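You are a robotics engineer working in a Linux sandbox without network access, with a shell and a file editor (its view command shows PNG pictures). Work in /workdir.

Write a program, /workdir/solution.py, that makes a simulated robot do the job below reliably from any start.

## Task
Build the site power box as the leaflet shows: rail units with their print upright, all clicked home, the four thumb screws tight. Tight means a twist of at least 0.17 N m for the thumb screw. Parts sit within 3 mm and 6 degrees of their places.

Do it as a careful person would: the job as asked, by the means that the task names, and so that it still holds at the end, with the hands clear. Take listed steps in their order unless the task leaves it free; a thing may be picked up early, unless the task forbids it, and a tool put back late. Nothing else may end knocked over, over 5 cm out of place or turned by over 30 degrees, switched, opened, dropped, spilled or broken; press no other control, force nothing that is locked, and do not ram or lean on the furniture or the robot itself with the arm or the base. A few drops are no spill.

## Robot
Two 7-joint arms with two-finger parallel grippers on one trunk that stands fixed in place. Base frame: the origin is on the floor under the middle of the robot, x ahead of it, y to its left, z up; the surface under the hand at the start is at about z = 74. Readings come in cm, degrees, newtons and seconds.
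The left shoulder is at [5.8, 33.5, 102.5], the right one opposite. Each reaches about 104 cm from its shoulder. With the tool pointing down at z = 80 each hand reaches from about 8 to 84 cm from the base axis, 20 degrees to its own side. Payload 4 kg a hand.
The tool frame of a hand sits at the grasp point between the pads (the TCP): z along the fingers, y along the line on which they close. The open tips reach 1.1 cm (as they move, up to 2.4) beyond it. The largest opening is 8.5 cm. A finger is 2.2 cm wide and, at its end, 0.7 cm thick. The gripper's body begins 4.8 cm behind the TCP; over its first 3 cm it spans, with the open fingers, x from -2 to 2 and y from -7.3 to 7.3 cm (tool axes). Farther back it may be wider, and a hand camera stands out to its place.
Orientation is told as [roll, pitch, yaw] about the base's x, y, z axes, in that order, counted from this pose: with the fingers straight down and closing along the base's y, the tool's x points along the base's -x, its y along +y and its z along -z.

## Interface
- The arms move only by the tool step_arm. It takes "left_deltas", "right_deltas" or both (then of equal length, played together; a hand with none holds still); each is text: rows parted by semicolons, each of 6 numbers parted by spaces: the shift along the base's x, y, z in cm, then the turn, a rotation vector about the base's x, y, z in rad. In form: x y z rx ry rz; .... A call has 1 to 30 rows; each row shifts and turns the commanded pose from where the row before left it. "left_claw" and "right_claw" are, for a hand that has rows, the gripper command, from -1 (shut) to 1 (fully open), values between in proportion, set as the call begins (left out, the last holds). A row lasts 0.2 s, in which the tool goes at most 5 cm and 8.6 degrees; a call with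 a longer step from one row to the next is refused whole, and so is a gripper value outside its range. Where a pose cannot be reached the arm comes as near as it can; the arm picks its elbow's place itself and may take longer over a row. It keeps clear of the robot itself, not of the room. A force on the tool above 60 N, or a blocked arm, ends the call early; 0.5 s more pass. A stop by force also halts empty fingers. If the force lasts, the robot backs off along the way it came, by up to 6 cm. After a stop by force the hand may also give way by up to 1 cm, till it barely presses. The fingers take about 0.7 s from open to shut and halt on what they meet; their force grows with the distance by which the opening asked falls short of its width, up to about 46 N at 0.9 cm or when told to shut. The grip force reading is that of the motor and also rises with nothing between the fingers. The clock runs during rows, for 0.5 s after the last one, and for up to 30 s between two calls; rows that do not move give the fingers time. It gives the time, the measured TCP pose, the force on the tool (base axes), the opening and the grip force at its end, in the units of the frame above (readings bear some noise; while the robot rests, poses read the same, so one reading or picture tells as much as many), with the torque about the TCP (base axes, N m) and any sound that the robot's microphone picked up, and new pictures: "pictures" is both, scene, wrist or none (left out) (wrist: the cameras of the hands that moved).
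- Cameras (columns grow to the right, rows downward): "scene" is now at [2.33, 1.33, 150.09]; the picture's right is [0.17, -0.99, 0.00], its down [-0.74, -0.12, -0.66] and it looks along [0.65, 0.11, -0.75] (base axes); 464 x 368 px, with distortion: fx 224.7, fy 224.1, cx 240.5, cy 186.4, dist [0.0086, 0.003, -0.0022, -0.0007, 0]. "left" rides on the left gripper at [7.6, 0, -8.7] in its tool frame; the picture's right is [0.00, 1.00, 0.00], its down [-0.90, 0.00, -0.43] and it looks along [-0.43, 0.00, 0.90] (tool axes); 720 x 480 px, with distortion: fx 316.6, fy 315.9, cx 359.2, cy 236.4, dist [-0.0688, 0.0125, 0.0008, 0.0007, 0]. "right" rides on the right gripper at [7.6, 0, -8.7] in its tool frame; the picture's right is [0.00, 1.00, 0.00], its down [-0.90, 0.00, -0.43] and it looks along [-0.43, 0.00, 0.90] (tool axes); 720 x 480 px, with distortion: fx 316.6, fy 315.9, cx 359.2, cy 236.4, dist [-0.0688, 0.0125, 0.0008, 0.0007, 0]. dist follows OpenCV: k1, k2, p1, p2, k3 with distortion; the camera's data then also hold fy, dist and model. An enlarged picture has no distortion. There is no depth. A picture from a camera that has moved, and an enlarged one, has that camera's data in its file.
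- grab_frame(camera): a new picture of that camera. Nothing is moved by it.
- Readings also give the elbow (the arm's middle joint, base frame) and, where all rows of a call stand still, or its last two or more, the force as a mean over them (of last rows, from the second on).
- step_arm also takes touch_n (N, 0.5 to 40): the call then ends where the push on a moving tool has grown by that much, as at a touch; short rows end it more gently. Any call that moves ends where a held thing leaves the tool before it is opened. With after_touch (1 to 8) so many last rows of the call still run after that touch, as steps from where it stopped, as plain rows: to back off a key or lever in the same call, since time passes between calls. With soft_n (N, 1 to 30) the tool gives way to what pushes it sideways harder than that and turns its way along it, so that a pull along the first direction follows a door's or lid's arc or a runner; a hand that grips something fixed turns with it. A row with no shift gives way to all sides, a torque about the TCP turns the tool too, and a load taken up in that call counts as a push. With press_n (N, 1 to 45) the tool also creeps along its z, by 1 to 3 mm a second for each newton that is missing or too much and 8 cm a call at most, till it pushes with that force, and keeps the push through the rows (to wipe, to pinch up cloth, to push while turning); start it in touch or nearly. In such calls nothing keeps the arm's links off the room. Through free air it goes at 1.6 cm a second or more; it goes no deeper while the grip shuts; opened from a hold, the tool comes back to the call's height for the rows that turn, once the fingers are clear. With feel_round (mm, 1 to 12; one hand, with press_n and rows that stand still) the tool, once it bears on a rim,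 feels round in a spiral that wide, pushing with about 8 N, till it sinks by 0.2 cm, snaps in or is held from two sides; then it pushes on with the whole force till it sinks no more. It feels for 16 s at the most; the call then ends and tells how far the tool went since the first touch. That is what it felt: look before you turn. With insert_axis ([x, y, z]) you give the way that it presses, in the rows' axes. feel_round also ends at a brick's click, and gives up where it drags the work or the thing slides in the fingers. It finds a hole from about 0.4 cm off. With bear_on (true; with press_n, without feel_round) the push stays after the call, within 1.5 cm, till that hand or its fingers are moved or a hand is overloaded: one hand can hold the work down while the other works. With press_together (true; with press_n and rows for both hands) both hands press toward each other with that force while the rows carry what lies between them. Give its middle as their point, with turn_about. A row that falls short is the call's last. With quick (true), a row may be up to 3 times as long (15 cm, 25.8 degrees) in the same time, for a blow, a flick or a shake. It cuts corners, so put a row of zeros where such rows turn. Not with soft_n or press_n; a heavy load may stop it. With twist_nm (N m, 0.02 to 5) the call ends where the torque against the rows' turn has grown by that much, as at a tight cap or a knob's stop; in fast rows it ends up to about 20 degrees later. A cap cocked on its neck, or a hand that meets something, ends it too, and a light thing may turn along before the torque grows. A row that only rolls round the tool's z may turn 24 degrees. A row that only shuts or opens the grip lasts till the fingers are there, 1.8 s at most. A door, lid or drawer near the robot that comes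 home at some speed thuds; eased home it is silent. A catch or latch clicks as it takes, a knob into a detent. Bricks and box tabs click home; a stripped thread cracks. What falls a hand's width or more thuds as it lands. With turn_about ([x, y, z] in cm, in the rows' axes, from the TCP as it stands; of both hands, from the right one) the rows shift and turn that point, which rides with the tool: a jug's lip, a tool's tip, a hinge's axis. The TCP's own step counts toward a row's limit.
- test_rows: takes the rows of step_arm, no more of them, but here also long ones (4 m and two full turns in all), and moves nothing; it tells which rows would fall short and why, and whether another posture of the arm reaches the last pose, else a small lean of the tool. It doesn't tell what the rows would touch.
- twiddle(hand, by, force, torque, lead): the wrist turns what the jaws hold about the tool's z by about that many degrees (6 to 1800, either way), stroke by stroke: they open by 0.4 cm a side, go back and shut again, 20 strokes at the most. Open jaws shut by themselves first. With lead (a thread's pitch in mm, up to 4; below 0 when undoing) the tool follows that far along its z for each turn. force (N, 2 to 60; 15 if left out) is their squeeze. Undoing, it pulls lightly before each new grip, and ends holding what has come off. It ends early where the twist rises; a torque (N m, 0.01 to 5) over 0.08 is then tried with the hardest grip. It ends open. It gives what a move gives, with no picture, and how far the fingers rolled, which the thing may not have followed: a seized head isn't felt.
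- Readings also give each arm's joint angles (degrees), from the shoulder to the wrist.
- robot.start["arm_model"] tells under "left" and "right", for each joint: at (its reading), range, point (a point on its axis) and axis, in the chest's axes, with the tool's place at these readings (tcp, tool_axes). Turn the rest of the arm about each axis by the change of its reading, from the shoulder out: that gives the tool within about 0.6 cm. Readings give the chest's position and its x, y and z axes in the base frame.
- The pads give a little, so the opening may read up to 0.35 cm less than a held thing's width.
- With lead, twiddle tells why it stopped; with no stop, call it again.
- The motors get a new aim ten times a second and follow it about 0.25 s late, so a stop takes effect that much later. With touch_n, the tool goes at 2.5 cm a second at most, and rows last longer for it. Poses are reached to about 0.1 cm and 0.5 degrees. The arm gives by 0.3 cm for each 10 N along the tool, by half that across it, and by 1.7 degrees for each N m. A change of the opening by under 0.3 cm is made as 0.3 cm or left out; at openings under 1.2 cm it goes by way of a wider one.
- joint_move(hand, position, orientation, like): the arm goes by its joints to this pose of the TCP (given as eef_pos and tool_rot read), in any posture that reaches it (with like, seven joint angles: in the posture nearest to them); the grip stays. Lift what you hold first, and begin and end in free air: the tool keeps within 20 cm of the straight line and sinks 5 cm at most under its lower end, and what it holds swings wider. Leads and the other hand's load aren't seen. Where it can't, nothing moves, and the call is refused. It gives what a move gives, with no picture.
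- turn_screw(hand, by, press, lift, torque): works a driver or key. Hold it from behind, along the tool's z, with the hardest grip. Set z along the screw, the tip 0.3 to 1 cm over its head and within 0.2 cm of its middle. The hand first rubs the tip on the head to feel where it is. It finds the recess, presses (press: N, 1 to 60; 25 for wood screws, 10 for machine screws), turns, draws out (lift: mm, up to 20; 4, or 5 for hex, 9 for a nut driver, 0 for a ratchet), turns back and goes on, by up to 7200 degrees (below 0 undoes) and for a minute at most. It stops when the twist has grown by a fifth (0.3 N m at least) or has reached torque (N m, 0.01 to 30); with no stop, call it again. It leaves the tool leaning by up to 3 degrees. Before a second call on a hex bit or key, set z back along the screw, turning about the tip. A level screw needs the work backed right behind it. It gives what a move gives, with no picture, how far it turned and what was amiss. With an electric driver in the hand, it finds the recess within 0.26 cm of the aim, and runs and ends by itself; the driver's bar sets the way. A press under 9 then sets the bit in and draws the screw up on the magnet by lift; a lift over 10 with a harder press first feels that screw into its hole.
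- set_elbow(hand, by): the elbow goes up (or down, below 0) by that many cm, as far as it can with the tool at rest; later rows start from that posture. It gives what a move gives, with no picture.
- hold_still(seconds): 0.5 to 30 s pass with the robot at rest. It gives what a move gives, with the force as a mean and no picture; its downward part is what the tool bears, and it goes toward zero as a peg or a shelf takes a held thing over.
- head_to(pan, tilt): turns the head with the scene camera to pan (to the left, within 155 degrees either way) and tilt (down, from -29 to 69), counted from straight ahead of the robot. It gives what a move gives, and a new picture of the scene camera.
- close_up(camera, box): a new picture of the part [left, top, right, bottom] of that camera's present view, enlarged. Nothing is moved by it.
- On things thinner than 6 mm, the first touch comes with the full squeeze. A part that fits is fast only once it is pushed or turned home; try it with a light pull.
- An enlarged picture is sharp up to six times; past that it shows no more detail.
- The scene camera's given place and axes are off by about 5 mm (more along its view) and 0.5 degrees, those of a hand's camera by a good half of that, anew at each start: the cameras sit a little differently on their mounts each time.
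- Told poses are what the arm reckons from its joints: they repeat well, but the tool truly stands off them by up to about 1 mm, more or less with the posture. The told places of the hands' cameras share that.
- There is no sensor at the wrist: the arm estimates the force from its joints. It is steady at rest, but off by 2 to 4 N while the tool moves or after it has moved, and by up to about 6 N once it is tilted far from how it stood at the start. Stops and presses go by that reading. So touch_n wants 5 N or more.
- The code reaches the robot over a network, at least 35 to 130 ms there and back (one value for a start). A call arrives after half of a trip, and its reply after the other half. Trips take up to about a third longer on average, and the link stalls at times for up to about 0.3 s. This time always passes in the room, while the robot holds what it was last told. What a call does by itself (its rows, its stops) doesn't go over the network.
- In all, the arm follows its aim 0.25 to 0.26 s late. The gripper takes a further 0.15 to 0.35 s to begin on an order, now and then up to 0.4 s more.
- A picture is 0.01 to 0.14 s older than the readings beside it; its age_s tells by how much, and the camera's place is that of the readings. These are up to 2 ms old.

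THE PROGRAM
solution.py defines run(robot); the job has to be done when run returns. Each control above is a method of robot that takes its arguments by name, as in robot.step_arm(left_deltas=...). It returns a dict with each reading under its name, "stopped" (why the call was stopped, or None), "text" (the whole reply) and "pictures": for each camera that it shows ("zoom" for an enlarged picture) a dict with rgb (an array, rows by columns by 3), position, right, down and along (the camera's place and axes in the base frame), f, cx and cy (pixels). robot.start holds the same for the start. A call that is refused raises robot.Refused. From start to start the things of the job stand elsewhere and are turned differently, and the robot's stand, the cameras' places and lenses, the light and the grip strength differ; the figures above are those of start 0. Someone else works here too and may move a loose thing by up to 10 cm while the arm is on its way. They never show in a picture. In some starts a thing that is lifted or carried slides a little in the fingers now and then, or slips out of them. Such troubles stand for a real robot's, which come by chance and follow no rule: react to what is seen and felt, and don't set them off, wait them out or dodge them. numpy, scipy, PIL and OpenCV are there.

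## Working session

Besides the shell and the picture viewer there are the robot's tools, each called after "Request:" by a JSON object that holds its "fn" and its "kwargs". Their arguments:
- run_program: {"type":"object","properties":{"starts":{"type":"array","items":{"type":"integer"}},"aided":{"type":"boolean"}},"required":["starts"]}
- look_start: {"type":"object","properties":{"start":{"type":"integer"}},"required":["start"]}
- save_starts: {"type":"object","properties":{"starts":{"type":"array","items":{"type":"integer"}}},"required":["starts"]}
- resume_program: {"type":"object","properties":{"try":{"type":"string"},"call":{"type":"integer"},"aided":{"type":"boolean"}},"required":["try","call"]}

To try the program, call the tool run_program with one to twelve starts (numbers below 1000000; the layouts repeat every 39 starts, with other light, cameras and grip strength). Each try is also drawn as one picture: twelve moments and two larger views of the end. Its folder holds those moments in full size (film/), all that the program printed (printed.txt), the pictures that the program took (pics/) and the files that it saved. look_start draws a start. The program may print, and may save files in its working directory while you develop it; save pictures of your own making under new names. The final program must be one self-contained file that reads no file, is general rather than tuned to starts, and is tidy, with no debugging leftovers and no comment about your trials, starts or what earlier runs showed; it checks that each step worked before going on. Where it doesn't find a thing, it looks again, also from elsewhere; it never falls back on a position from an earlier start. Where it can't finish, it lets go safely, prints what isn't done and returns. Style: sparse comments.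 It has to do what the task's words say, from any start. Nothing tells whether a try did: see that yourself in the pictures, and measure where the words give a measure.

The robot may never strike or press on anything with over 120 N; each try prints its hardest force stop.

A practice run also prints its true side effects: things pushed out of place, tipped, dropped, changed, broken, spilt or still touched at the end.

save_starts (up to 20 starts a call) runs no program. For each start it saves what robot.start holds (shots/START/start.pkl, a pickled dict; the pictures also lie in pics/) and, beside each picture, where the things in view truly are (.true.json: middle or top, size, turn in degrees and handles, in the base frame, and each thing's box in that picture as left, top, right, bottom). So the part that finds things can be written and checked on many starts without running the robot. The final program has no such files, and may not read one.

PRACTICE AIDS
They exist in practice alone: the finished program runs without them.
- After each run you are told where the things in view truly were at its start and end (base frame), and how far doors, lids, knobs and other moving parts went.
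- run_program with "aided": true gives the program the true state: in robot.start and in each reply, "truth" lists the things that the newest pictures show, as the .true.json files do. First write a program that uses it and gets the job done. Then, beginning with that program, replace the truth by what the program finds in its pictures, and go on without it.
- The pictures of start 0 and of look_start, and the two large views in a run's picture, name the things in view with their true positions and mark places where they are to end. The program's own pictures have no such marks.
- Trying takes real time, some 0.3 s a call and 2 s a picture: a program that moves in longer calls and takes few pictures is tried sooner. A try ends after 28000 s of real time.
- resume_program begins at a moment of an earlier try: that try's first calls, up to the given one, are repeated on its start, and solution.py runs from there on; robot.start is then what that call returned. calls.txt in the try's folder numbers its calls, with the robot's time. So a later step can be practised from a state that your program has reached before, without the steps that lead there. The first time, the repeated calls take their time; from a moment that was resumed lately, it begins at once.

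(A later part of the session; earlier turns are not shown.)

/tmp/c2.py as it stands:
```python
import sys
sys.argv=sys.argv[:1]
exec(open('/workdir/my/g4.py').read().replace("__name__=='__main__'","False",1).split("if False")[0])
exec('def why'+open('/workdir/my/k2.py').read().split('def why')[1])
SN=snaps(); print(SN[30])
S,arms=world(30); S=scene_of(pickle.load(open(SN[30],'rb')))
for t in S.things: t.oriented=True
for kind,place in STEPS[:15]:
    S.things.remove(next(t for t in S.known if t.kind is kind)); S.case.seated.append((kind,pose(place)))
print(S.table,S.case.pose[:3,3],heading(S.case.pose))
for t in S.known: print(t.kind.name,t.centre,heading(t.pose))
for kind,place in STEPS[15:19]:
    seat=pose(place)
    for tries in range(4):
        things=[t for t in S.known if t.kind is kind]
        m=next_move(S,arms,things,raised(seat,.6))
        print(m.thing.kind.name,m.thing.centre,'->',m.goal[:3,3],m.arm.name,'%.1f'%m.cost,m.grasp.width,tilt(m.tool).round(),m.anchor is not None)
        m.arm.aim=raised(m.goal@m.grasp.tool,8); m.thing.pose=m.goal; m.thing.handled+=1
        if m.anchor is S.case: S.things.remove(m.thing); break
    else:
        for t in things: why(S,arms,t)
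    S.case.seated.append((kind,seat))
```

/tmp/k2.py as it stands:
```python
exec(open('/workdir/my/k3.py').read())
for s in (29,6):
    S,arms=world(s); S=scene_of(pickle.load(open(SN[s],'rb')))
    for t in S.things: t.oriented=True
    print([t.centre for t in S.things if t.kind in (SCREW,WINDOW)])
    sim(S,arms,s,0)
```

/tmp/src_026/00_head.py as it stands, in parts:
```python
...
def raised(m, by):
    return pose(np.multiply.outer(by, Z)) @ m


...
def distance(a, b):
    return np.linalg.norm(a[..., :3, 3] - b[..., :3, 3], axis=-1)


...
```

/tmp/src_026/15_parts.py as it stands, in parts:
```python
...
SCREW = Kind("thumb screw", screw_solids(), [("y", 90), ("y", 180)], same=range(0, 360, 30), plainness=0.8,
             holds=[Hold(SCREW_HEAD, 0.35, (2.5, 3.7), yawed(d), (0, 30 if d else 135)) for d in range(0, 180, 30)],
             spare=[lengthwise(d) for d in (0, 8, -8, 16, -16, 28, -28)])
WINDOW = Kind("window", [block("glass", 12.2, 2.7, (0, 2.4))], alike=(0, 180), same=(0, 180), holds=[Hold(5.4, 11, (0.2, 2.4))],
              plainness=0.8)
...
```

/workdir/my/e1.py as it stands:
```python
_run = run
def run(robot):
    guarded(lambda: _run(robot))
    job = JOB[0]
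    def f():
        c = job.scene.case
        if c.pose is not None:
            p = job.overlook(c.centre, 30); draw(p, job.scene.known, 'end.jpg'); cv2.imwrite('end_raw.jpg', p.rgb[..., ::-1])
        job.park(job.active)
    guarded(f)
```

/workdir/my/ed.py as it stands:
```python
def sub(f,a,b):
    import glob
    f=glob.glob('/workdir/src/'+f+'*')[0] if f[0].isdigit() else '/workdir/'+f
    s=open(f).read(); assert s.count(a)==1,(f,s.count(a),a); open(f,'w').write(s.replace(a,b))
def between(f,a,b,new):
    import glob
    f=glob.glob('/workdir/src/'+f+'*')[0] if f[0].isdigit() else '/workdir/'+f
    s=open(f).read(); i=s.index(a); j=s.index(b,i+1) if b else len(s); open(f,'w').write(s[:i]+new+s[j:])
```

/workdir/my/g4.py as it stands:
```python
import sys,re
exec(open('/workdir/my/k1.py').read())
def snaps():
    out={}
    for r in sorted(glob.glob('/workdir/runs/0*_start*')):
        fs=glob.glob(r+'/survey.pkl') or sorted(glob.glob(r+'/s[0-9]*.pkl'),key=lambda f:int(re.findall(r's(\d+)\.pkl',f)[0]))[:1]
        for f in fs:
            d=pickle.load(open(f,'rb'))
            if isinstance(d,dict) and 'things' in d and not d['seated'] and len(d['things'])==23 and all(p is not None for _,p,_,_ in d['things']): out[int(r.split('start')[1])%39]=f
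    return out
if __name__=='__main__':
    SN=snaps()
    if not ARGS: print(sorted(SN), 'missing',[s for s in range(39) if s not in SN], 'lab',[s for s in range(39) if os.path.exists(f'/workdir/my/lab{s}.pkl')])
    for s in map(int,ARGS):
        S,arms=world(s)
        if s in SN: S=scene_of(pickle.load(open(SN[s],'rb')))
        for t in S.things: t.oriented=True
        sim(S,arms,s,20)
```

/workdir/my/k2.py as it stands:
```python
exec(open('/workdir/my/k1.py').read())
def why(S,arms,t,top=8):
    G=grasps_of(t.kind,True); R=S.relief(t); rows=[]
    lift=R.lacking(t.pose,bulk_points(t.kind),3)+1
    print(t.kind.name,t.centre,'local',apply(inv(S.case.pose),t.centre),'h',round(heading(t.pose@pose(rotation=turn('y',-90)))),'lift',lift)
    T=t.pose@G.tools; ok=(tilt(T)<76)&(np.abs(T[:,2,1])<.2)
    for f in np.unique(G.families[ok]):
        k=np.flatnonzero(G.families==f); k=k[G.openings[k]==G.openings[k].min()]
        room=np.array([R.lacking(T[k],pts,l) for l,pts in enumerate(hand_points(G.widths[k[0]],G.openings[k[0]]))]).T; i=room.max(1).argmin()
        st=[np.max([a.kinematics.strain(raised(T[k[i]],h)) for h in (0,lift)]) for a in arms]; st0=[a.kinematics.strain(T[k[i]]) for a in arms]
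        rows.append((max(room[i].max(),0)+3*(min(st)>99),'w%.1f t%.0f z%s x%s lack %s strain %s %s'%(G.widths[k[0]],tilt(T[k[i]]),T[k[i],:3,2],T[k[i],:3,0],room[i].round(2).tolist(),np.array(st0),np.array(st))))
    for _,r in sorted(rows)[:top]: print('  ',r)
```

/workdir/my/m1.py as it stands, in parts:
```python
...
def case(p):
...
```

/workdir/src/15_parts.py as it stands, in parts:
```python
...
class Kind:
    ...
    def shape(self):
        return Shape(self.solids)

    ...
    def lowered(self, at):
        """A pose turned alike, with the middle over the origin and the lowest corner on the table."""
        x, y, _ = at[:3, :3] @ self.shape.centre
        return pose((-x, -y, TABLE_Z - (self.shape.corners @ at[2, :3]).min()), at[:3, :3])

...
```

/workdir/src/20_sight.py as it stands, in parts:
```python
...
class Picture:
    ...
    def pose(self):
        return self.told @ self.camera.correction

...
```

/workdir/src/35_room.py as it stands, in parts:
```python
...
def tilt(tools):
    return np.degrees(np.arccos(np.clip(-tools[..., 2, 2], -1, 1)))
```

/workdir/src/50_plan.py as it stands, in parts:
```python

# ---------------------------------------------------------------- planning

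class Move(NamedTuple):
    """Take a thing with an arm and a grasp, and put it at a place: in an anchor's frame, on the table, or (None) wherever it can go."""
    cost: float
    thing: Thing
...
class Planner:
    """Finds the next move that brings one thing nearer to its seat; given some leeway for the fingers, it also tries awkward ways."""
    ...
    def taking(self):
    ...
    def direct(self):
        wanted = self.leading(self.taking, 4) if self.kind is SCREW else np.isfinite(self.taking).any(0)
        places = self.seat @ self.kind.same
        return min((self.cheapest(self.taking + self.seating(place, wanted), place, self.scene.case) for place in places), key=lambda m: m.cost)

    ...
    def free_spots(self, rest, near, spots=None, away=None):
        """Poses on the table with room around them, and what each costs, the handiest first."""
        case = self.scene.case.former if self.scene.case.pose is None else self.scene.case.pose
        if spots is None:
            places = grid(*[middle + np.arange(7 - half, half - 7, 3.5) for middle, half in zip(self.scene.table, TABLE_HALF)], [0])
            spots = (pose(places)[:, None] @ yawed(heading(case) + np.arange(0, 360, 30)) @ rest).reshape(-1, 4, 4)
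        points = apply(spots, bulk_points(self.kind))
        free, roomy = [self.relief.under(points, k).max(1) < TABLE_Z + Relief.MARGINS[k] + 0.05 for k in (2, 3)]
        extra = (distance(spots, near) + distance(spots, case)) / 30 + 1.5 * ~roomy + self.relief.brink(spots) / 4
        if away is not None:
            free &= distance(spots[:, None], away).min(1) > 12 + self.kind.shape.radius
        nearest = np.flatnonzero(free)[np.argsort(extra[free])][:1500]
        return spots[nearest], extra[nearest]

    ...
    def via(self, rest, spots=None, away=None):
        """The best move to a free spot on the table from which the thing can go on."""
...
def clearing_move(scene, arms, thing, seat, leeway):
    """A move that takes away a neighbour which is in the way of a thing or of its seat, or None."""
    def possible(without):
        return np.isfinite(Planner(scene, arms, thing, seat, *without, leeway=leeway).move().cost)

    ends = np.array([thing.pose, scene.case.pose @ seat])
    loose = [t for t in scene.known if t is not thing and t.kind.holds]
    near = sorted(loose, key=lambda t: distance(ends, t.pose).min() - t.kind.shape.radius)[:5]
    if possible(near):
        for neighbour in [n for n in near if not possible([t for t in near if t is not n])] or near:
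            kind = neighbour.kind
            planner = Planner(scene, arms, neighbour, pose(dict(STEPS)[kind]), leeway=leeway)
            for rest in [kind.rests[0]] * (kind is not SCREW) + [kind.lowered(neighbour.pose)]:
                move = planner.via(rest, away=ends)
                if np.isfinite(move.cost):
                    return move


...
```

```bash
cd /workdir && cat >> /tmp/c2.py <<'EOF'
S.case.seated.pop()
t=things[0]; w=next(t for t in S.known if t.kind is WINDOW); seat=raised(seat,.6)
for ign in ([],[w]):
    P=Planner(S,arms,t,seat,*ign)
    print('taking',np.isfinite(P.taking).sum(1),'direct',P.direct().cost)
    for k in np.flatnonzero(np.isfinite(P.taking).any(0))[:6]: print('   ',tilt(t.pose@P.grasps.tools[k]).round(),(t.pose@P.grasps.tools[k])[:3,2],(t.pose@P.grasps.tools[k])[:3,0],P.taking[:,k])
    m=P.via(SCREW.lowered(t.pose)); print('via',m.cost, m.place is not None and m.place[:3,3])
EOF
python /tmp/c2.py | tail -18
```

```text
window [50.3 29.2 75.2] -> [60.1 34.9 74. ] left 7.9 5.4 0.0 False
window [60.1 34.9 75.2] -> [60.1 34.9 74. ] left 5.5 5.4 0.0 False
window [60.1 34.9 75.2] -> [60.1 34.9 74. ] left 5.5 5.4 0.0 False
window [60.1 34.9 75.2] -> [60.1 34.9 74. ] left 5.5 5.4 0.0 False
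thumb screw [50.4 12.9 75.1] local [-15.4 -13.1   1.1] h 53 lift 8.800003051757812
   w3.8 t0 z[-0. -0. -1.] x[ 0.8 -0.6 -0. ] lack [-0.67, -4.1, -1.63] strain [0.  0.2] [0.  0.2]
   w3.8 t0 z[-0. -0. -1.] x[-0.8  0.6 -0. ] lack [-0.67, -4.1, -1.84] strain [0.4 0.2] [0.7 0.2]
   w3.8 t15 z[ 0.2 -0.2 -1. ] x[ 0.8 -0.6  0.3] lack [-0.54, -3.71, -3.09] strain [0.7 0.7] [0.7 0.7]
   w3.8 t15 z[ 0.2 -0.2 -1. ] x[-0.8  0.6 -0.3] lack [-0.54, -3.71, -3.03] strain [0.7 0.7] [0.7 0.7]
   w3.8 t15 z[-0.2  0.2 -1. ] x[-0.8  0.6  0.3] lack [-0.54, -1.52, -0.24] strain [1.1 0. ] [1.2 0. ]
   w3.8 t23 z[ 0.3 -0.2 -0.9] x[ 0.7 -0.6  0.4] lack [-0.4, -3.35, -4.14] strain [2.5 1.1] [2.5 1.1]
   w3.8 t23 z[ 0.3 -0.2 -0.9] x[-0.7  0.6 -0.4] lack [-0.4, -3.35, -5.64] strain [2.5 1.1] [2.5 1.1]
   w3.8 t30 z[ 0.4 -0.3 -0.9] x[ 0.7 -0.5  0.5] lack [-0.27, -2.94, -5.49] strain [4.5 1.5] [4.5 1.5]
taking [0 0] direct inf
via inf False
taking [1 0] direct 6.938283691226971
    60.0 [-0.5 -0.7 -0.5] [-0.3 -0.4  0.9] [6.5 inf]
via 12.664447897530586 [59.9 19.  75.1]
```

```bash
cd /workdir && cat > /tmp/e.py <<'EOF'
from ed import *
sub('50','.min(1) > 12 + self.kind.shape.radius','.min(1) > ELBOW_ROOM + 2 + self.kind.shape.radius')
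sub('50','''    loose = [t for t in scene.known if t is not thing and t.kind.holds]
    near = sorted(loose, key=lambda t: distance(ends, t.pose).min() - t.kind.shape.radius)[:5]
''','''    gaps = {t: distance(ends, t.pose).min() - t.kind.shape.radius for t in scene.known if t is not thing and t.kind.holds}
    near = [t for t in sorted(gaps, key=gaps.get)[:5] if gaps[t] < ELBOW_ROOM]
''')
sub('50','''# ---------------------------------------------------------------- planning
''','''# ---------------------------------------------------------------- planning

ELBOW_ROOM = 14

''')
EOF
PYTHONPATH=/workdir/my python /tmp/e.py && python /tmp/c2.py | sed -n 10,18p; bash my/build.sh my/dbg.py my/e1.py; cat my/sum.py
```

```text
window [50.3 29.2 75.2] 83.33941420251236
thumb screw [43.2 10.7 75.1] -> [55.5 10.8 79. ] right 5.1 2.2 30.0 True
thumb screw [58.1 17.1 75.1] -> [59.3 15.7 75.1] left 7.2 2.2 15.0 False
thumb screw [60.1 17.4 75.1] -> [ 71.4 -15.8  79. ] left 4.4 2.2 30.0 True
thumb screw [ 40.8 -24.6  75.1] -> [ 55.4 -15.8  79. ] right 8.5 2.2 45.0 True
window [50.3 29.2 75.2] -> [60.1 38.4 74. ] left 8.0 5.4 0.0 False
thumb screw [50.4 12.9 75.1] -> [59.9 19.  75.1] left 7.1 3.8 0.0 False
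thumb screw [60.1 20.9 75.1] -> [71.5 10.8 79. ] left 4.7 2.2 30.0 True
taking [2306  728] direct 2.1997983553434373
"""compact log summary: python my/sum.py RUN [from_call]"""
import sys,re
for run in sys.argv[1].split(','):
    first=int(sys.argv[2]) if len(sys.argv)>2 else 0
    n=0; out=''; print('###',run)
    for l in open(f'/workdir/runs/{run}/log.txt'):
        l=l.rstrip(); m=re.match(r'#(\d+)',l)
        if m: n=int(m[1])
        if n<first: continue
        if l.startswith('TAKE'):
            k=re.match(r'TAKE (.*) (left|right) cost (\S+) w(\S+) tilt (\S+)',l); out+='\n%d %s %s w%s %s%s'%(n,k[1][:5],k[2][0],k[4],k[5],'A'*('astray' in l)+'S'*('seat' in l))
        elif l.startswith('  hold'): out+=' h'+l[7:11]
        elif l.startswith('  proud'): out+=' p'+l[8:]
        elif l.startswith('FAILED'): out+=' !%d %s'%(n,l[7:60])
        elif l.startswith('SURVEY'): out+=l[:l.index(']')+1]
        elif l.startswith('NOTE'): out+=' '+l[5:]
        elif m:
            if 'heard' in l: out+=' '+re.search(r'heard: (\w+)',l)[1]
            if 'twist_nm' in l: out+=' T'+(re.search(r'STOP +(\d+)',l)[1] if 'STOP' in l else '-')
            elif 'STOP' in l and ': touch' not in l: out+=' STOP@%d %s'%(n,l[l.index('STOP')+5:][:70])
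            if ' joint ' in l: out+=' J'
    print(out)
```

```bash
cd /workdir && sed -i "s/        elif l.startswith('FAILED')/        elif l.startswith('  gauge'): out+=' g'+l[8:]\n&/" my/sum.py; python -c "print([s%39 for s in (199,194,186,233,212,228,215,225)])"
```

```text
[4, 38, 30, 38, 17, 33, 20, 30]
```

Request:
{"fn": "run_program", "kwargs": {"starts": [199,194,186,201,212,228,215,224]}}

```text
start 199: the program ran to its end; ended at 2054 s after 923 calls; force stops 0; side effects: none; picture: runs/029_start199/film.png
truly, at the start (base frame, cm): power box case middle [65.0, 15.0, 76.7], turned -90.0 degrees; copper busbar middle [45.0, 15.0, 75.4], turned -90.0 degrees; cable gland middle [82.0, 12.8, 75.7], turned -11.0 degrees; power box cover middle [67.1, 54.4, 76.2], turned -101.0 degrees; main switch middle [70.5, -9.8, 75.8], turned 29.0 degrees; earth leakage trip middle [84.8, -14.4, 75.8], turned 2.0 degrees; surge arrester middle [71.8, -22.1, 74.9], turned 102.0 degrees; supply lamp middle [69.7, -32.0, 74.9], turned 19.0 degrees; circuit breaker middle [42.6, -10.5, 74.9], turned 2.0 degrees; circuit breaker middle [79.6, -2.0, 74.9], turned 172.0 degrees; circuit breaker middle [47.1, -0.1, 74.9], turned 73.0 degrees; neutral block middle [49.0, -15.3, 74.9], turned 168.0 degrees; earth block middle [56.6, -25.5, 74.9], turned 73.0 degrees; yellow site outlet middle [59.1, -13.7, 76.6], turned -125.0 degrees; blue site outlet middle [44.5, -36.9, 76.6], turned 89.0 degrees; blue site outlet middle [46.9, -26.6, 76.6], turned -21.0 degrees
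truly, at the end (base frame, cm): power box case middle [65.1, 14.9, 76.7], turned -91.0 degrees; copper busbar middle [64.4, 14.9, 76.0], turned 89.0 degrees; cable gland middle [65.2, 29.2, 77.7], turned -90.0 degrees; power box cover middle [65.1, 14.9, 81.0], turned -91.0 degrees; main switch middle [69.3, 24.5, 78.0], turned -91.0 degrees; earth leakage trip middle [69.3, 20.5, 78.0], turned -91.0 degrees; surge arrester middle [69.3, 17.4, 77.6], turned -91.0 degrees; supply lamp middle [69.3, 15.2, 77.6], turned -91.0 degrees; circuit breaker middle [69.2, 13.0, 78.0], turned -90.0 degrees; circuit breaker middle [69.2, 8.6, 78.0], turned -90.0 degrees; circuit breaker middle [69.2, 10.8, 78.0], turned -91.0 degrees; neutral block middle [69.2, 6.4, 77.6], turned -91.0 degrees; earth block middle [69.2, 4.2, 77.6], turned -91.0 degrees; yellow site outlet middle [59.7, 22.5, 78.5], turned -91.0 degrees; blue site outlet middle [59.7, 14.9, 78.5], turned -90.0 degrees; blue site outlet middle [59.6, 7.3, 78.5], turned -91.0 degrees
The power box is built.
calls 918 cpu 296 real 2694
calls 921 cpu 297 real 2699

start 194: the program ran to its end; ended at 2008 s after 969 calls; force stops 0; side effects: none; picture: runs/029_start194/film.png
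truly, at the start (base frame, cm): power box case middle [70.0, -5.0, 76.7], turned -90.0 degrees; copper busbar middle [46.7, -4.5, 75.4], turned 94.0 degrees; cable gland middle [48.6, 33.3, 75.7], turned 5.0 degrees; power box cover middle [77.3, 29.3, 76.2], turned -95.0 degrees; main switch middle [76.5, -53.1, 75.8], turned -26.0 degrees; earth leakage trip middle [66.1, -60.1, 75.8], turned 8.0 degrees; surge arrester middle [93.5, -35.2, 74.9], turned 23.0 degrees; supply lamp middle [57.5, -28.2, 74.9], turned 171.0 degrees; circuit breaker middle [77.2, -35.4, 74.9], turned -152.0 degrees; circuit breaker middle [68.9, -25.5, 74.9], turned 149.0 degrees; circuit breaker middle [65.9, -40.7, 74.9], turned -90.0 degrees; neutral block middle [55.2, -58.0, 74.9], turned -160.0 degrees; earth block middle [45.6, -53.3, 74.9], turned 178.0 degrees; yellow site outlet middle [49.1, -21.0, 76.6], turned 95.0 degrees; blue site outlet middle [48.9, -32.0, 76.6], turned 83.0 degrees; blue site outlet middle [52.0, -43.6, 76.6], turned 23.0 degrees
truly, at the end (base frame, cm): power box case middle [70.0, -4.9, 76.7], turned -90.0 degrees; copper busbar middle [69.3, -4.9, 76.0], turned -90.0 degrees; cable gland middle [70.0, 9.4, 77.7], turned 90.0 degrees; power box cover middle [70.0, -4.9, 81.0], turned -90.0 degrees; main switch middle [74.1, 4.8, 78.0], turned -90.0 degrees; earth leakage trip middle [74.1, 0.8, 78.0], turned -90.0 degrees; surge arrester middle [74.2, -2.3, 77.6], turned -90.0 degrees; supply lamp middle [74.2, -4.5, 77.6], turned -90.0 degrees; circuit breaker middle [74.2, -11.1, 78.0], turned -90.0 degrees; circuit breaker middle [74.2, -6.7, 78.0], turned -90.0 degrees; circuit breaker middle [74.2, -8.9, 78.0], turned -90.0 degrees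; neutral block middle [74.2, -13.3, 77.6], turned -90.0 degrees; earth block middle [74.2, -15.5, 77.6], turned -90.0 degrees; yellow site outlet middle [64.5, 2.7, 78.5], turned -90.0 degrees; blue site outlet middle [64.6, -4.9, 78.5], turned -90.0 degrees; blue site outlet middle [64.6, -12.5, 78.5], turned -90.0 degrees
The power box is built.
calls 952 cpu 299 real 2706
calls 955 cpu 300 real 2711

start 186: the program ran to its end; ended at 150 s after 63 calls; force stops 0; side effects: none; picture: runs/029_start186/film.png
truly, at the start (base frame, cm): power box case middle [63.4, -2.6, 76.7], turned -90.0 degrees; copper busbar middle [44.6, -10.3, 75.4], turned -95.0 degrees; cable gland middle [43.6, 2.8, 75.7], turned -65.0 degrees; power box cover middle [77.7, 34.1, 76.2], turned -14.0 degrees; main switch middle [79.9, -35.8, 75.8], turned -96.0 degrees; earth leakage trip middle [79.0, -15.7, 75.8], turned 162.0 degrees; surge arrester middle [86.5, -40.6, 74.9], turned 25.0 degrees; supply lamp middle [71.2, -26.6, 74.9], turned -43.0 degrees; circuit breaker middle [60.3, -27.5, 74.9], turned 166.0 degrees; circuit breaker middle [74.3, -56.3, 74.9], turned 39.0 degrees; circuit breaker middle [41.2, -47.2, 74.9], turned 148.0 degrees; neutral block middle [59.5, -41.0, 74.9], turned 104.0 degrees; earth block middle [50.5, -52.9, 74.9], turned -161.0 degrees; yellow site outlet middle [49.2, -28.9, 76.6], turned 87.0 degrees; blue site outlet middle [59.4, -55.7, 76.6], turned -78.0 degrees; blue site outlet middle [74.3, -47.6, 76.6], turned -63.0 degrees
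truly, at the end (base frame, cm): power box case middle [63.4, -2.6, 76.7], turned -90.0 degrees; copper busbar middle [47.1, -7.3, 75.3], turned -75.0 degrees; cable gland middle [63.5, 11.7, 77.7], turned 90.0 degrees; power box cover middle [77.7, 34.1, 76.2], turned -14.0 degrees; main switch middle [79.9, -35.8, 75.8], turned -96.0 degrees; earth leakage trip middle [79.0, -15.7, 75.8], turned 162.0 degrees; surge arrester middle [86.5, -40.6, 74.9], turned 25.0 degrees; supply lamp middle [71.2, -26.6, 74.9], turned -43.0 degrees; circuit breaker middle [60.3, -27.5, 74.9], turned 166.0 degrees; circuit breaker middle [74.3, -56.3, 74.9], turned 39.0 degrees; circuit breaker middle [41.2, -47.2, 74.9], turned 148.0 degrees; neutral block middle [59.5, -41.0, 74.9], turned 104.0 degrees; earth block middle [50.5, -52.9, 74.9], turned -161.0 degrees; yellow site outlet middle [49.2, -28.9, 76.6], turned 87.0 degrees; blue site outlet middle [59.4, -55.7, 76.6], turned -78.0 degrees; blue site outlet middle [74.3, -47.6, 76.6], turned -63.0 degrees
Stopped, as no way to take the busbar.
Not done: busbar not fitted, main switch not fitted, earth leakage trip not fitted, surge arrester not fitted, supply lamp not fitted, circuit breaker not fitted, circuit breaker not fitted, circuit breaker not fitted, neutral block not fitted, earth block not fitted, yellow outlet not fitted, blue outlet not fitted, blue outlet not fitted, cover not fitted, thumb screw not tight, thumb screw not tight, thumb screw not tight, thumb screw not tight, window not fitted
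calls 60 cpu 78 real 336
calls 63 cpu 78 real 342

start 201: the program ran to its end; ended at 1780 s after 786 calls; force stops 0; side effects: none; picture: runs/029_start201/film.png
truly, at the start (base frame, cm): power box case middle [64.4, -2.7, 76.7], turned -89.0 degrees; copper busbar middle [44.2, 4.1, 75.4], turned -113.0 degrees; cable gland middle [48.9, 20.2, 75.7], turned 165.0 degrees; power box cover middle [68.3, 33.2, 76.2], turned -104.0 degrees; main switch middle [60.6, -49.3, 75.8], turned -18.0 degrees; earth leakage trip middle [62.9, -31.6, 75.8], turned -178.0 degrees; surge arrester middle [71.2, -44.5, 74.9], turned -4.0 degrees; supply lamp middle [84.7, -42.4, 74.9], turned -67.0 degrees; circuit breaker middle [59.9, -21.4, 77.4], turned -84.0 degrees; circuit breaker middle [55.3, -25.2, 77.4], turned -90.0 degrees; circuit breaker middle [75.5, -25.9, 74.9], turned -163.0 degrees; neutral block middle [46.2, -44.5, 74.9], turned -60.0 degrees; earth block middle [56.9, -41.1, 74.9], turned -98.0 degrees; yellow site outlet middle [79.8, -15.8, 76.6], turned 180.0 degrees; blue site outlet middle [47.0, -13.7, 76.6], turned -36.0 degrees; blue site outlet middle [44.9, -27.0, 77.9], turned -76.0 degrees
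truly, at the end (base frame, cm): power box case middle [64.7, -2.6, 76.7], turned -89.0 degrees; copper busbar middle [64.0, -2.7, 76.0], turned 91.0 degrees; cable gland middle [64.4, 11.6, 77.7], turned 91.0 degrees; power box cover middle [64.7, -2.6, 81.0], turned -89.0 degrees; main switch middle [68.7, 7.2, 78.0], turned -89.0 degrees; earth leakage trip middle [68.7, 3.2, 78.0], turned -89.0 degrees; surge arrester middle [68.8, 0.1, 77.6], turned -89.0 degrees; supply lamp middle [68.9, -2.1, 77.6], turned -89.0 degrees; circuit breaker middle [69.0, -6.5, 78.0], turned -89.0 degrees; circuit breaker middle [68.9, -4.3, 78.0], turned -89.0 degrees; circuit breaker middle [69.0, -8.7, 78.0], turned -89.0 degrees; neutral block middle [69.0, -10.9, 77.6], turned -89.0 degrees; earth block middle [69.1, -13.1, 77.6], turned -89.0 degrees; yellow site outlet middle [59.1, 4.9, 78.5], turned -89.0 degrees; blue site outlet middle [59.4, -10.3, 78.5], turned -89.0 degrees; blue site outlet middle [59.3, -2.7, 78.5], turned -89.0 degrees
The power box is built.
calls 783 cpu 301 real 2534
calls 786 cpu 302 real 2538

start 212: the program ran to its end; ended at 1909 s after 853 calls; force stops 0; side effects: none; picture: runs/029_start212/film.png
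truly, at the start (base frame, cm): power box case middle [65.0, 0.0, 76.7], turned -90.0 degrees; copper busbar middle [44.5, 1.5, 75.4], turned -100.0 degrees; cable gland middle [62.6, 19.0, 75.7], turned 83.0 degrees; power box cover middle [82.1, 35.7, 76.2], turned -9.0 degrees; main switch middle [71.7, -22.3, 77.4], turned -94.0 degrees; earth leakage trip middle [72.0, -28.0, 77.4], turned -90.0 degrees; surge arrester middle [66.7, -36.0, 74.9], turned -7.0 degrees; supply lamp middle [81.8, -27.5, 74.9], turned -11.0 degrees; circuit breaker middle [45.8, -51.4, 74.9], turned -65.0 degrees; circuit breaker middle [46.0, -28.0, 74.9], turned 37.0 degrees; circuit breaker middle [77.9, -42.7, 74.9], turned -134.0 degrees; neutral block middle [64.0, -51.5, 74.9], turned 18.0 degrees; earth block middle [60.8, -20.7, 74.9], turned -59.0 degrees; yellow site outlet middle [49.1, -15.0, 76.6], turned -60.0 degrees; blue site outlet middle [54.9, -46.7, 76.6], turned -96.0 degrees; blue site outlet middle [45.6, -40.0, 76.6], turned -176.0 degrees
truly, at the end (base frame, cm): power box case middle [65.0, 0.2, 76.7], turned -90.0 degrees; copper busbar middle [64.3, 0.3, 76.0], turned 90.0 degrees; cable gland middle [65.0, 14.5, 77.7], turned 91.0 degrees; power box cover middle [65.0, 0.3, 81.0], turned -90.0 degrees; main switch middle [69.2, 9.9, 78.0], turned -90.0 degrees; earth leakage trip middle [69.2, 5.9, 78.0], turned -90.0 degrees; surge arrester middle [69.2, 2.8, 77.6], turned -90.0 degrees; supply lamp middle [69.2, 0.6, 77.6], turned -90.0 degrees; circuit breaker middle [69.2, -3.8, 78.0], turned -90.0 degrees; circuit breaker middle [69.2, -6.0, 78.0], turned -90.0 degrees; circuit breaker middle [69.2, -1.6, 78.0], turned -90.0 degrees; neutral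 block middle [69.2, -8.2, 77.6], turned -90.0 degrees; earth block middle [69.2, -10.4, 77.6], turned -90.0 degrees; yellow site outlet middle [59.6, 7.8, 78.5], turned -90.0 degrees; blue site outlet middle [59.6, -7.4, 78.5], turned -90.0 degrees; blue site outlet middle [59.6, 0.2, 78.5], turned -90.0 degrees
The power box is built.
calls 850 cpu 267 real 2646
calls 853 cpu 267 real 2651

start 228: the program ran to its end; ended at 1887 s after 861 calls; force stops 0; side effects: none; picture: runs/029_start228/film.png
truly, at the start (base frame, cm): power box case middle [60.0, 10.0, 76.7], turned -90.0 degrees; copper busbar middle [51.5, 29.1, 75.4], turned 178.0 degrees; cable gland middle [39.3, 28.9, 75.7], turned -16.0 degrees; power box cover middle [73.9, 48.8, 76.2], turned -24.0 degrees; main switch middle [74.8, -5.9, 75.8], turned 1.0 degrees; earth leakage trip middle [48.1, -37.0, 75.8], turned -63.0 degrees; surge arrester middle [83.3, -18.4, 74.9], turned 63.0 degrees; supply lamp middle [72.9, -26.6, 74.9], turned 141.0 degrees; circuit breaker middle [62.4, -9.2, 74.9], turned 69.0 degrees; circuit breaker middle [39.0, 10.9, 74.9], turned 64.0 degrees; circuit breaker middle [56.8, -19.8, 74.9], turned 180.0 degrees; neutral block middle [62.4, -41.7, 74.9], turned 115.0 degrees; earth block middle [46.3, -15.6, 74.9], turned -115.0 degrees; yellow site outlet middle [37.6, -10.1, 76.6], turned -96.0 degrees; blue site outlet middle [64.6, -17.8, 76.6], turned 104.0 degrees; blue site outlet middle [46.5, -24.9, 76.6], turned -55.0 degrees
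truly, at the end (base frame, cm): power box case middle [60.1, 10.0, 76.7], turned -90.0 degrees; copper busbar middle [59.5, 10.0, 76.0], turned 90.0 degrees; cable gland middle [60.2, 24.3, 77.7], turned -90.0 degrees; power box cover middle [60.2, 10.0, 81.0], turned -90.0 degrees; main switch middle [64.4, 19.7, 78.0], turned -90.0 degrees; earth leakage trip middle [64.3, 15.7, 78.0], turned -90.0 degrees; surge arrester middle [64.3, 12.6, 77.6], turned -90.0 degrees; supply lamp middle [64.3, 10.4, 77.6], turned -90.0 degrees; circuit breaker middle [64.3, 3.8, 78.0], turned -90.0 degrees; circuit breaker middle [64.3, 8.2, 78.0], turned -90.0 degrees; circuit breaker middle [64.3, 6.0, 78.0], turned -90.0 degrees; neutral block middle [64.3, 1.6, 77.6], turned -90.0 degrees; earth block middle [64.3, -0.6, 77.6], turned -90.0 degrees; yellow site outlet middle [54.7, 17.6, 78.5], turned -90.0 degrees; blue site outlet middle [54.7, 10.0, 78.5], turned -90.0 degrees; blue site outlet middle [54.7, 2.4, 78.5], turned -90.0 degrees
The power box is built.
calls 858 cpu 309 real 2495
calls 861 cpu 309 real 2500

start 215: the program ran to its end; ended at 1974 s after 916 calls; force stops 0; side effects: none; picture: runs/029_start215/film.png
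truly, at the start (base frame, cm): power box case middle [65.7, 11.1, 76.7], turned -88.0 degrees; copper busbar middle [40.9, -14.5, 75.4], turned -91.0 degrees; cable gland middle [48.9, 35.0, 75.7], turned -4.0 degrees; power box cover middle [72.2, 47.6, 76.2], turned 91.0 degrees; main switch middle [63.9, -10.9, 75.8], turned 141.0 degrees; earth leakage trip middle [75.6, -10.9, 75.8], turned -75.0 degrees; surge arrester middle [52.3, -42.0, 74.9], turned -135.0 degrees; supply lamp middle [77.3, -35.5, 74.9], turned 161.0 degrees; circuit breaker middle [79.1, -28.1, 74.9], turned -122.0 degrees; circuit breaker middle [42.2, -30.3, 74.9], turned 145.0 degrees; circuit breaker middle [80.7, 3.3, 74.9], turned 172.0 degrees; neutral block middle [64.4, -34.3, 74.9], turned -95.0 degrees; earth block middle [64.9, -22.9, 74.9], turned -28.0 degrees; yellow site outlet middle [46.8, -10.6, 77.9], turned -102.0 degrees; blue site outlet middle [48.6, -19.7, 76.6], turned 155.0 degrees; blue site outlet middle [51.0, -29.5, 76.6], turned 58.0 degrees
truly, at the end (base frame, cm): power box case middle [65.9, 11.1, 76.7], turned -88.0 degrees; copper busbar middle [65.1, 11.1, 76.0], turned 92.0 degrees; cable gland middle [65.5, 25.4, 77.7], turned -88.0 degrees; power box cover middle [65.9, 11.1, 81.0], turned -88.0 degrees; main switch middle [69.8, 20.9, 78.0], turned -88.0 degrees; earth leakage trip middle [69.9, 16.9, 78.0], turned -88.0 degrees; surge arrester middle [70.0, 13.8, 77.6], turned -88.0 degrees; supply lamp middle [70.0, 11.6, 77.6], turned -89.0 degrees; circuit breaker middle [70.1, 9.4, 78.0], turned -88.0 degrees; circuit breaker middle [70.2, 7.2, 78.0], turned -89.0 degrees; circuit breaker middle [70.2, 5.0, 78.0], turned -88.0 degrees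; neutral block middle [70.3, 2.8, 77.6], turned -88.0 degrees; earth block middle [70.3, 0.6, 77.6], turned -89.0 degrees; yellow site outlet middle [60.2, 18.6, 78.5], turned -88.0 degrees; blue site outlet middle [60.5, 11.0, 78.5], turned -89.0 degrees; blue site outlet middle [60.7, 3.4, 78.5], turned -88.0 degrees
The power box is built.
calls 913 cpu 309 real 2626
calls 916 cpu 310 real 2632

start 224: the program ran to its end; ended at 1907 s after 892 calls; force stops 0; side effects: none; picture: runs/029_start224/film.png
truly, at the start (base frame, cm): power box case middle [50.0, 5.0, 76.7], turned -90.0 degrees; copper busbar middle [27.6, 7.1, 75.4], turned -93.0 degrees; cable gland middle [33.5, 17.5, 75.7], turned -125.0 degrees; power box cover middle [53.9, 38.9, 76.2], turned 89.0 degrees; main switch middle [64.0, -14.9, 75.8], turned 36.0 degrees; earth leakage trip middle [39.0, -31.9, 75.8], turned -74.0 degrees; surge arrester middle [56.6, -28.7, 74.9], turned 173.0 degrees; supply lamp middle [41.8, -46.6, 74.9], turned 177.0 degrees; circuit breaker middle [53.0, -13.3, 74.9], turned 88.0 degrees; circuit breaker middle [43.7, -19.5, 74.9], turned 157.0 degrees; circuit breaker middle [50.6, -43.1, 74.9], turned 4.0 degrees; neutral block middle [72.3, -27.4, 74.9], turned -35.0 degrees; earth block middle [61.3, -42.8, 74.9], turned -36.0 degrees; yellow site outlet middle [35.8, -9.3, 76.6], turned 87.0 degrees; blue site outlet middle [34.2, -21.0, 76.6], turned 157.0 degrees; blue site outlet middle [32.8, -39.9, 76.6], turned 11.0 degrees
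truly, at the end (base frame, cm): power box case middle [50.1, 5.1, 76.7], turned -90.0 degrees; cable gland middle [50.1, 19.3, 77.7], turned -90.0 degrees; power box cover middle [50.1, 5.1, 81.0], turned -90.0 degrees; main switch middle [54.3, 14.8, 78.0], turned -90.0 degrees; earth leakage trip middle [54.3, 10.8, 78.0], turned -90.0 degrees; surge arrester middle [54.3, 7.7, 77.6], turned -90.0 degrees; supply lamp middle [54.3, 5.5, 77.6], turned -90.0 degrees; circuit breaker middle [54.3, 1.1, 78.0], turned -90.0 degrees; circuit breaker middle [54.3, -1.1, 78.0], turned -90.0 degrees; circuit breaker middle [54.3, 3.3, 78.0], turned -90.0 degrees; neutral block middle [54.3, -3.3, 77.6], turned -90.0 degrees; earth block middle [54.3, -5.5, 77.6], turned -90.0 degrees; yellow site outlet middle [44.7, 12.7, 78.5], turned -90.0 degrees; blue site outlet middle [44.7, 5.1, 78.5], turned -90.0 degrees; blue site outlet middle [44.7, -2.5, 78.5], turned -90.0 degrees; breaker window middle [54.3, 5.1, 81.0], turned -89.0 degrees
The power box is built.
calls 889 cpu 300 real 2511
calls 892 cpu 301 real 2516
```

```bash
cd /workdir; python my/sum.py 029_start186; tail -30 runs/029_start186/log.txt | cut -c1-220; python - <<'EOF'
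import cv2,numpy as np
ims=[cv2.resize(cv2.imread(f'/workdir/runs/029_start{s}/end_raw.jpg'),(540,360)) for s in (199,194,186,201,212,228,215,224)]
ims.append(ims[0]*0)
cv2.imwrite('/workdir/my/m.png',np.vstack([np.hstack(ims[i:i+3]) for i in (0,3,6)]))
EOF
```

```text
### 029_start186
SURVEY lost []
27 cable l w3.4 0/0S h0.64 p-0.01
41 busba r w1.0 0/0S STOP@47  12 : the held thing left the tool; the commanded pose is now the meas !47 the right arm was interrupted: stopped in row 12 (rig lost@47 busba 0.54 search@50 busba:0.87[47 -7 74] !49 no way to take the busbar !53 no way to take the busbar !53 no way to take the busbar !57 no way to take the busbar !57 no way to take the busbar
  look v042 odd [] case 0.95 d0.08o ; screw  0.90 d0.26o ; busbar 0.54 d0.08o 
TAKE busbar right cost 1.2 w1.0 tilt 0/0 [ 44.47 -10.34  74.  ] t0 h85  -> seat
#43 107s step_ Rdeltas=2 Rclaw=-0.51 | [ 44.37 -10.4   81.1 ] t0 F[ 1. -0.  1.] g2.09  
#44 110s step_ Rdeltas=3 touch_n=12 | [ 44.51 -10.37  77.04] t0 F[ 0.  0. -0.] g2.09  
#45 111s step_ Rdeltas=1 Rclaw=-1.0 | [ 44.5  -10.39  77.04] t0 F[-0. -1.  1.] g1.01  
#46 112s step_ Rdeltas=2 | [ 44.5  -10.33  78.57] t0 F[-1.  1. -2.] g1.01  
#47 114s step_ Rdeltas=26 | [52.3  -7.05 84.4 ] t0 F[-1.  0. -1.] g0.00 STOP  12 : the held thing left the tool; the commanded pose is now the measured one 
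FAILED the right arm was interrupted: stopped in row 12 (right hand): the held thing left the tool; the commanded pose is now the measured one
NOTE lost@47 busba 0.54
#48 116s step_ Rdeltas=2 | [52.31 -7.08 91.49] t0 F[-1.  2. -0.] g0.00  
== busbar at call 48 cpu 62 real 300
#49 117s step_ Rdeltas=5 Rclaw=1.0 | [ 47.87 -10.1  106.74] t0 F[ 0.  1. -1.] g8.51  
NOTE search@50 busba:0.87[47 -7 74]
FAILED no way to take the busbar
#51 122s step_ Rdeltas=5 Rclaw=1.0 | [ 51.71   4.03 103.65] t25 F[ 1. -0.  1.] g8.51  
#53 124s step_ Rdeltas=5 Rclaw=1.0 | [ 46.3   -7.16 106.72] t0 F[1. 1. 2.] g8.51  
== busbar at call 54 cpu 67 real 313
FAILED no way to take the busbar
== busbar at call 54 cpu 70 real 316
FAILED no way to take the busbar
#55 132s step_ Rdeltas=5 Rclaw=1.0 | [ 51.68   3.96 103.62] t25 F[1. 1. 2.] g8.51  
#57 134s step_ Rdeltas=5 Rclaw=1.0 | [ 46.4   -7.1  106.75] t0 F[1. 1. 0.] g8.51  
== busbar at call 58 cpu 73 real 327
FAILED no way to take the busbar
== busbar at call 58 cpu 75 real 329
FAILED no way to take the busbar
#59 140s step_ Ldeltas=2 Lclaw=1.0 | [ 36.01  47.95 105.  ] t0 F[ 0. -1. -2.] g8.48  
#60 143s step_ Rdeltas=11 Rclaw=1.0 | [ 35.92 -48.06 105.02] t0 F[-1. -1.  0.] g8.51  
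#61 146s step_ Rdeltas=13 Rclaw=1.0 | [60.97 -2.62 97.47] t0 F[ 0. -1.  0.] g8.51  
#63 150s step_ Rdeltas=13 Rclaw=1.0 | [ 35.96 -48.07 105.14] t0 F[-1.  0.  0.] g8.51  
```

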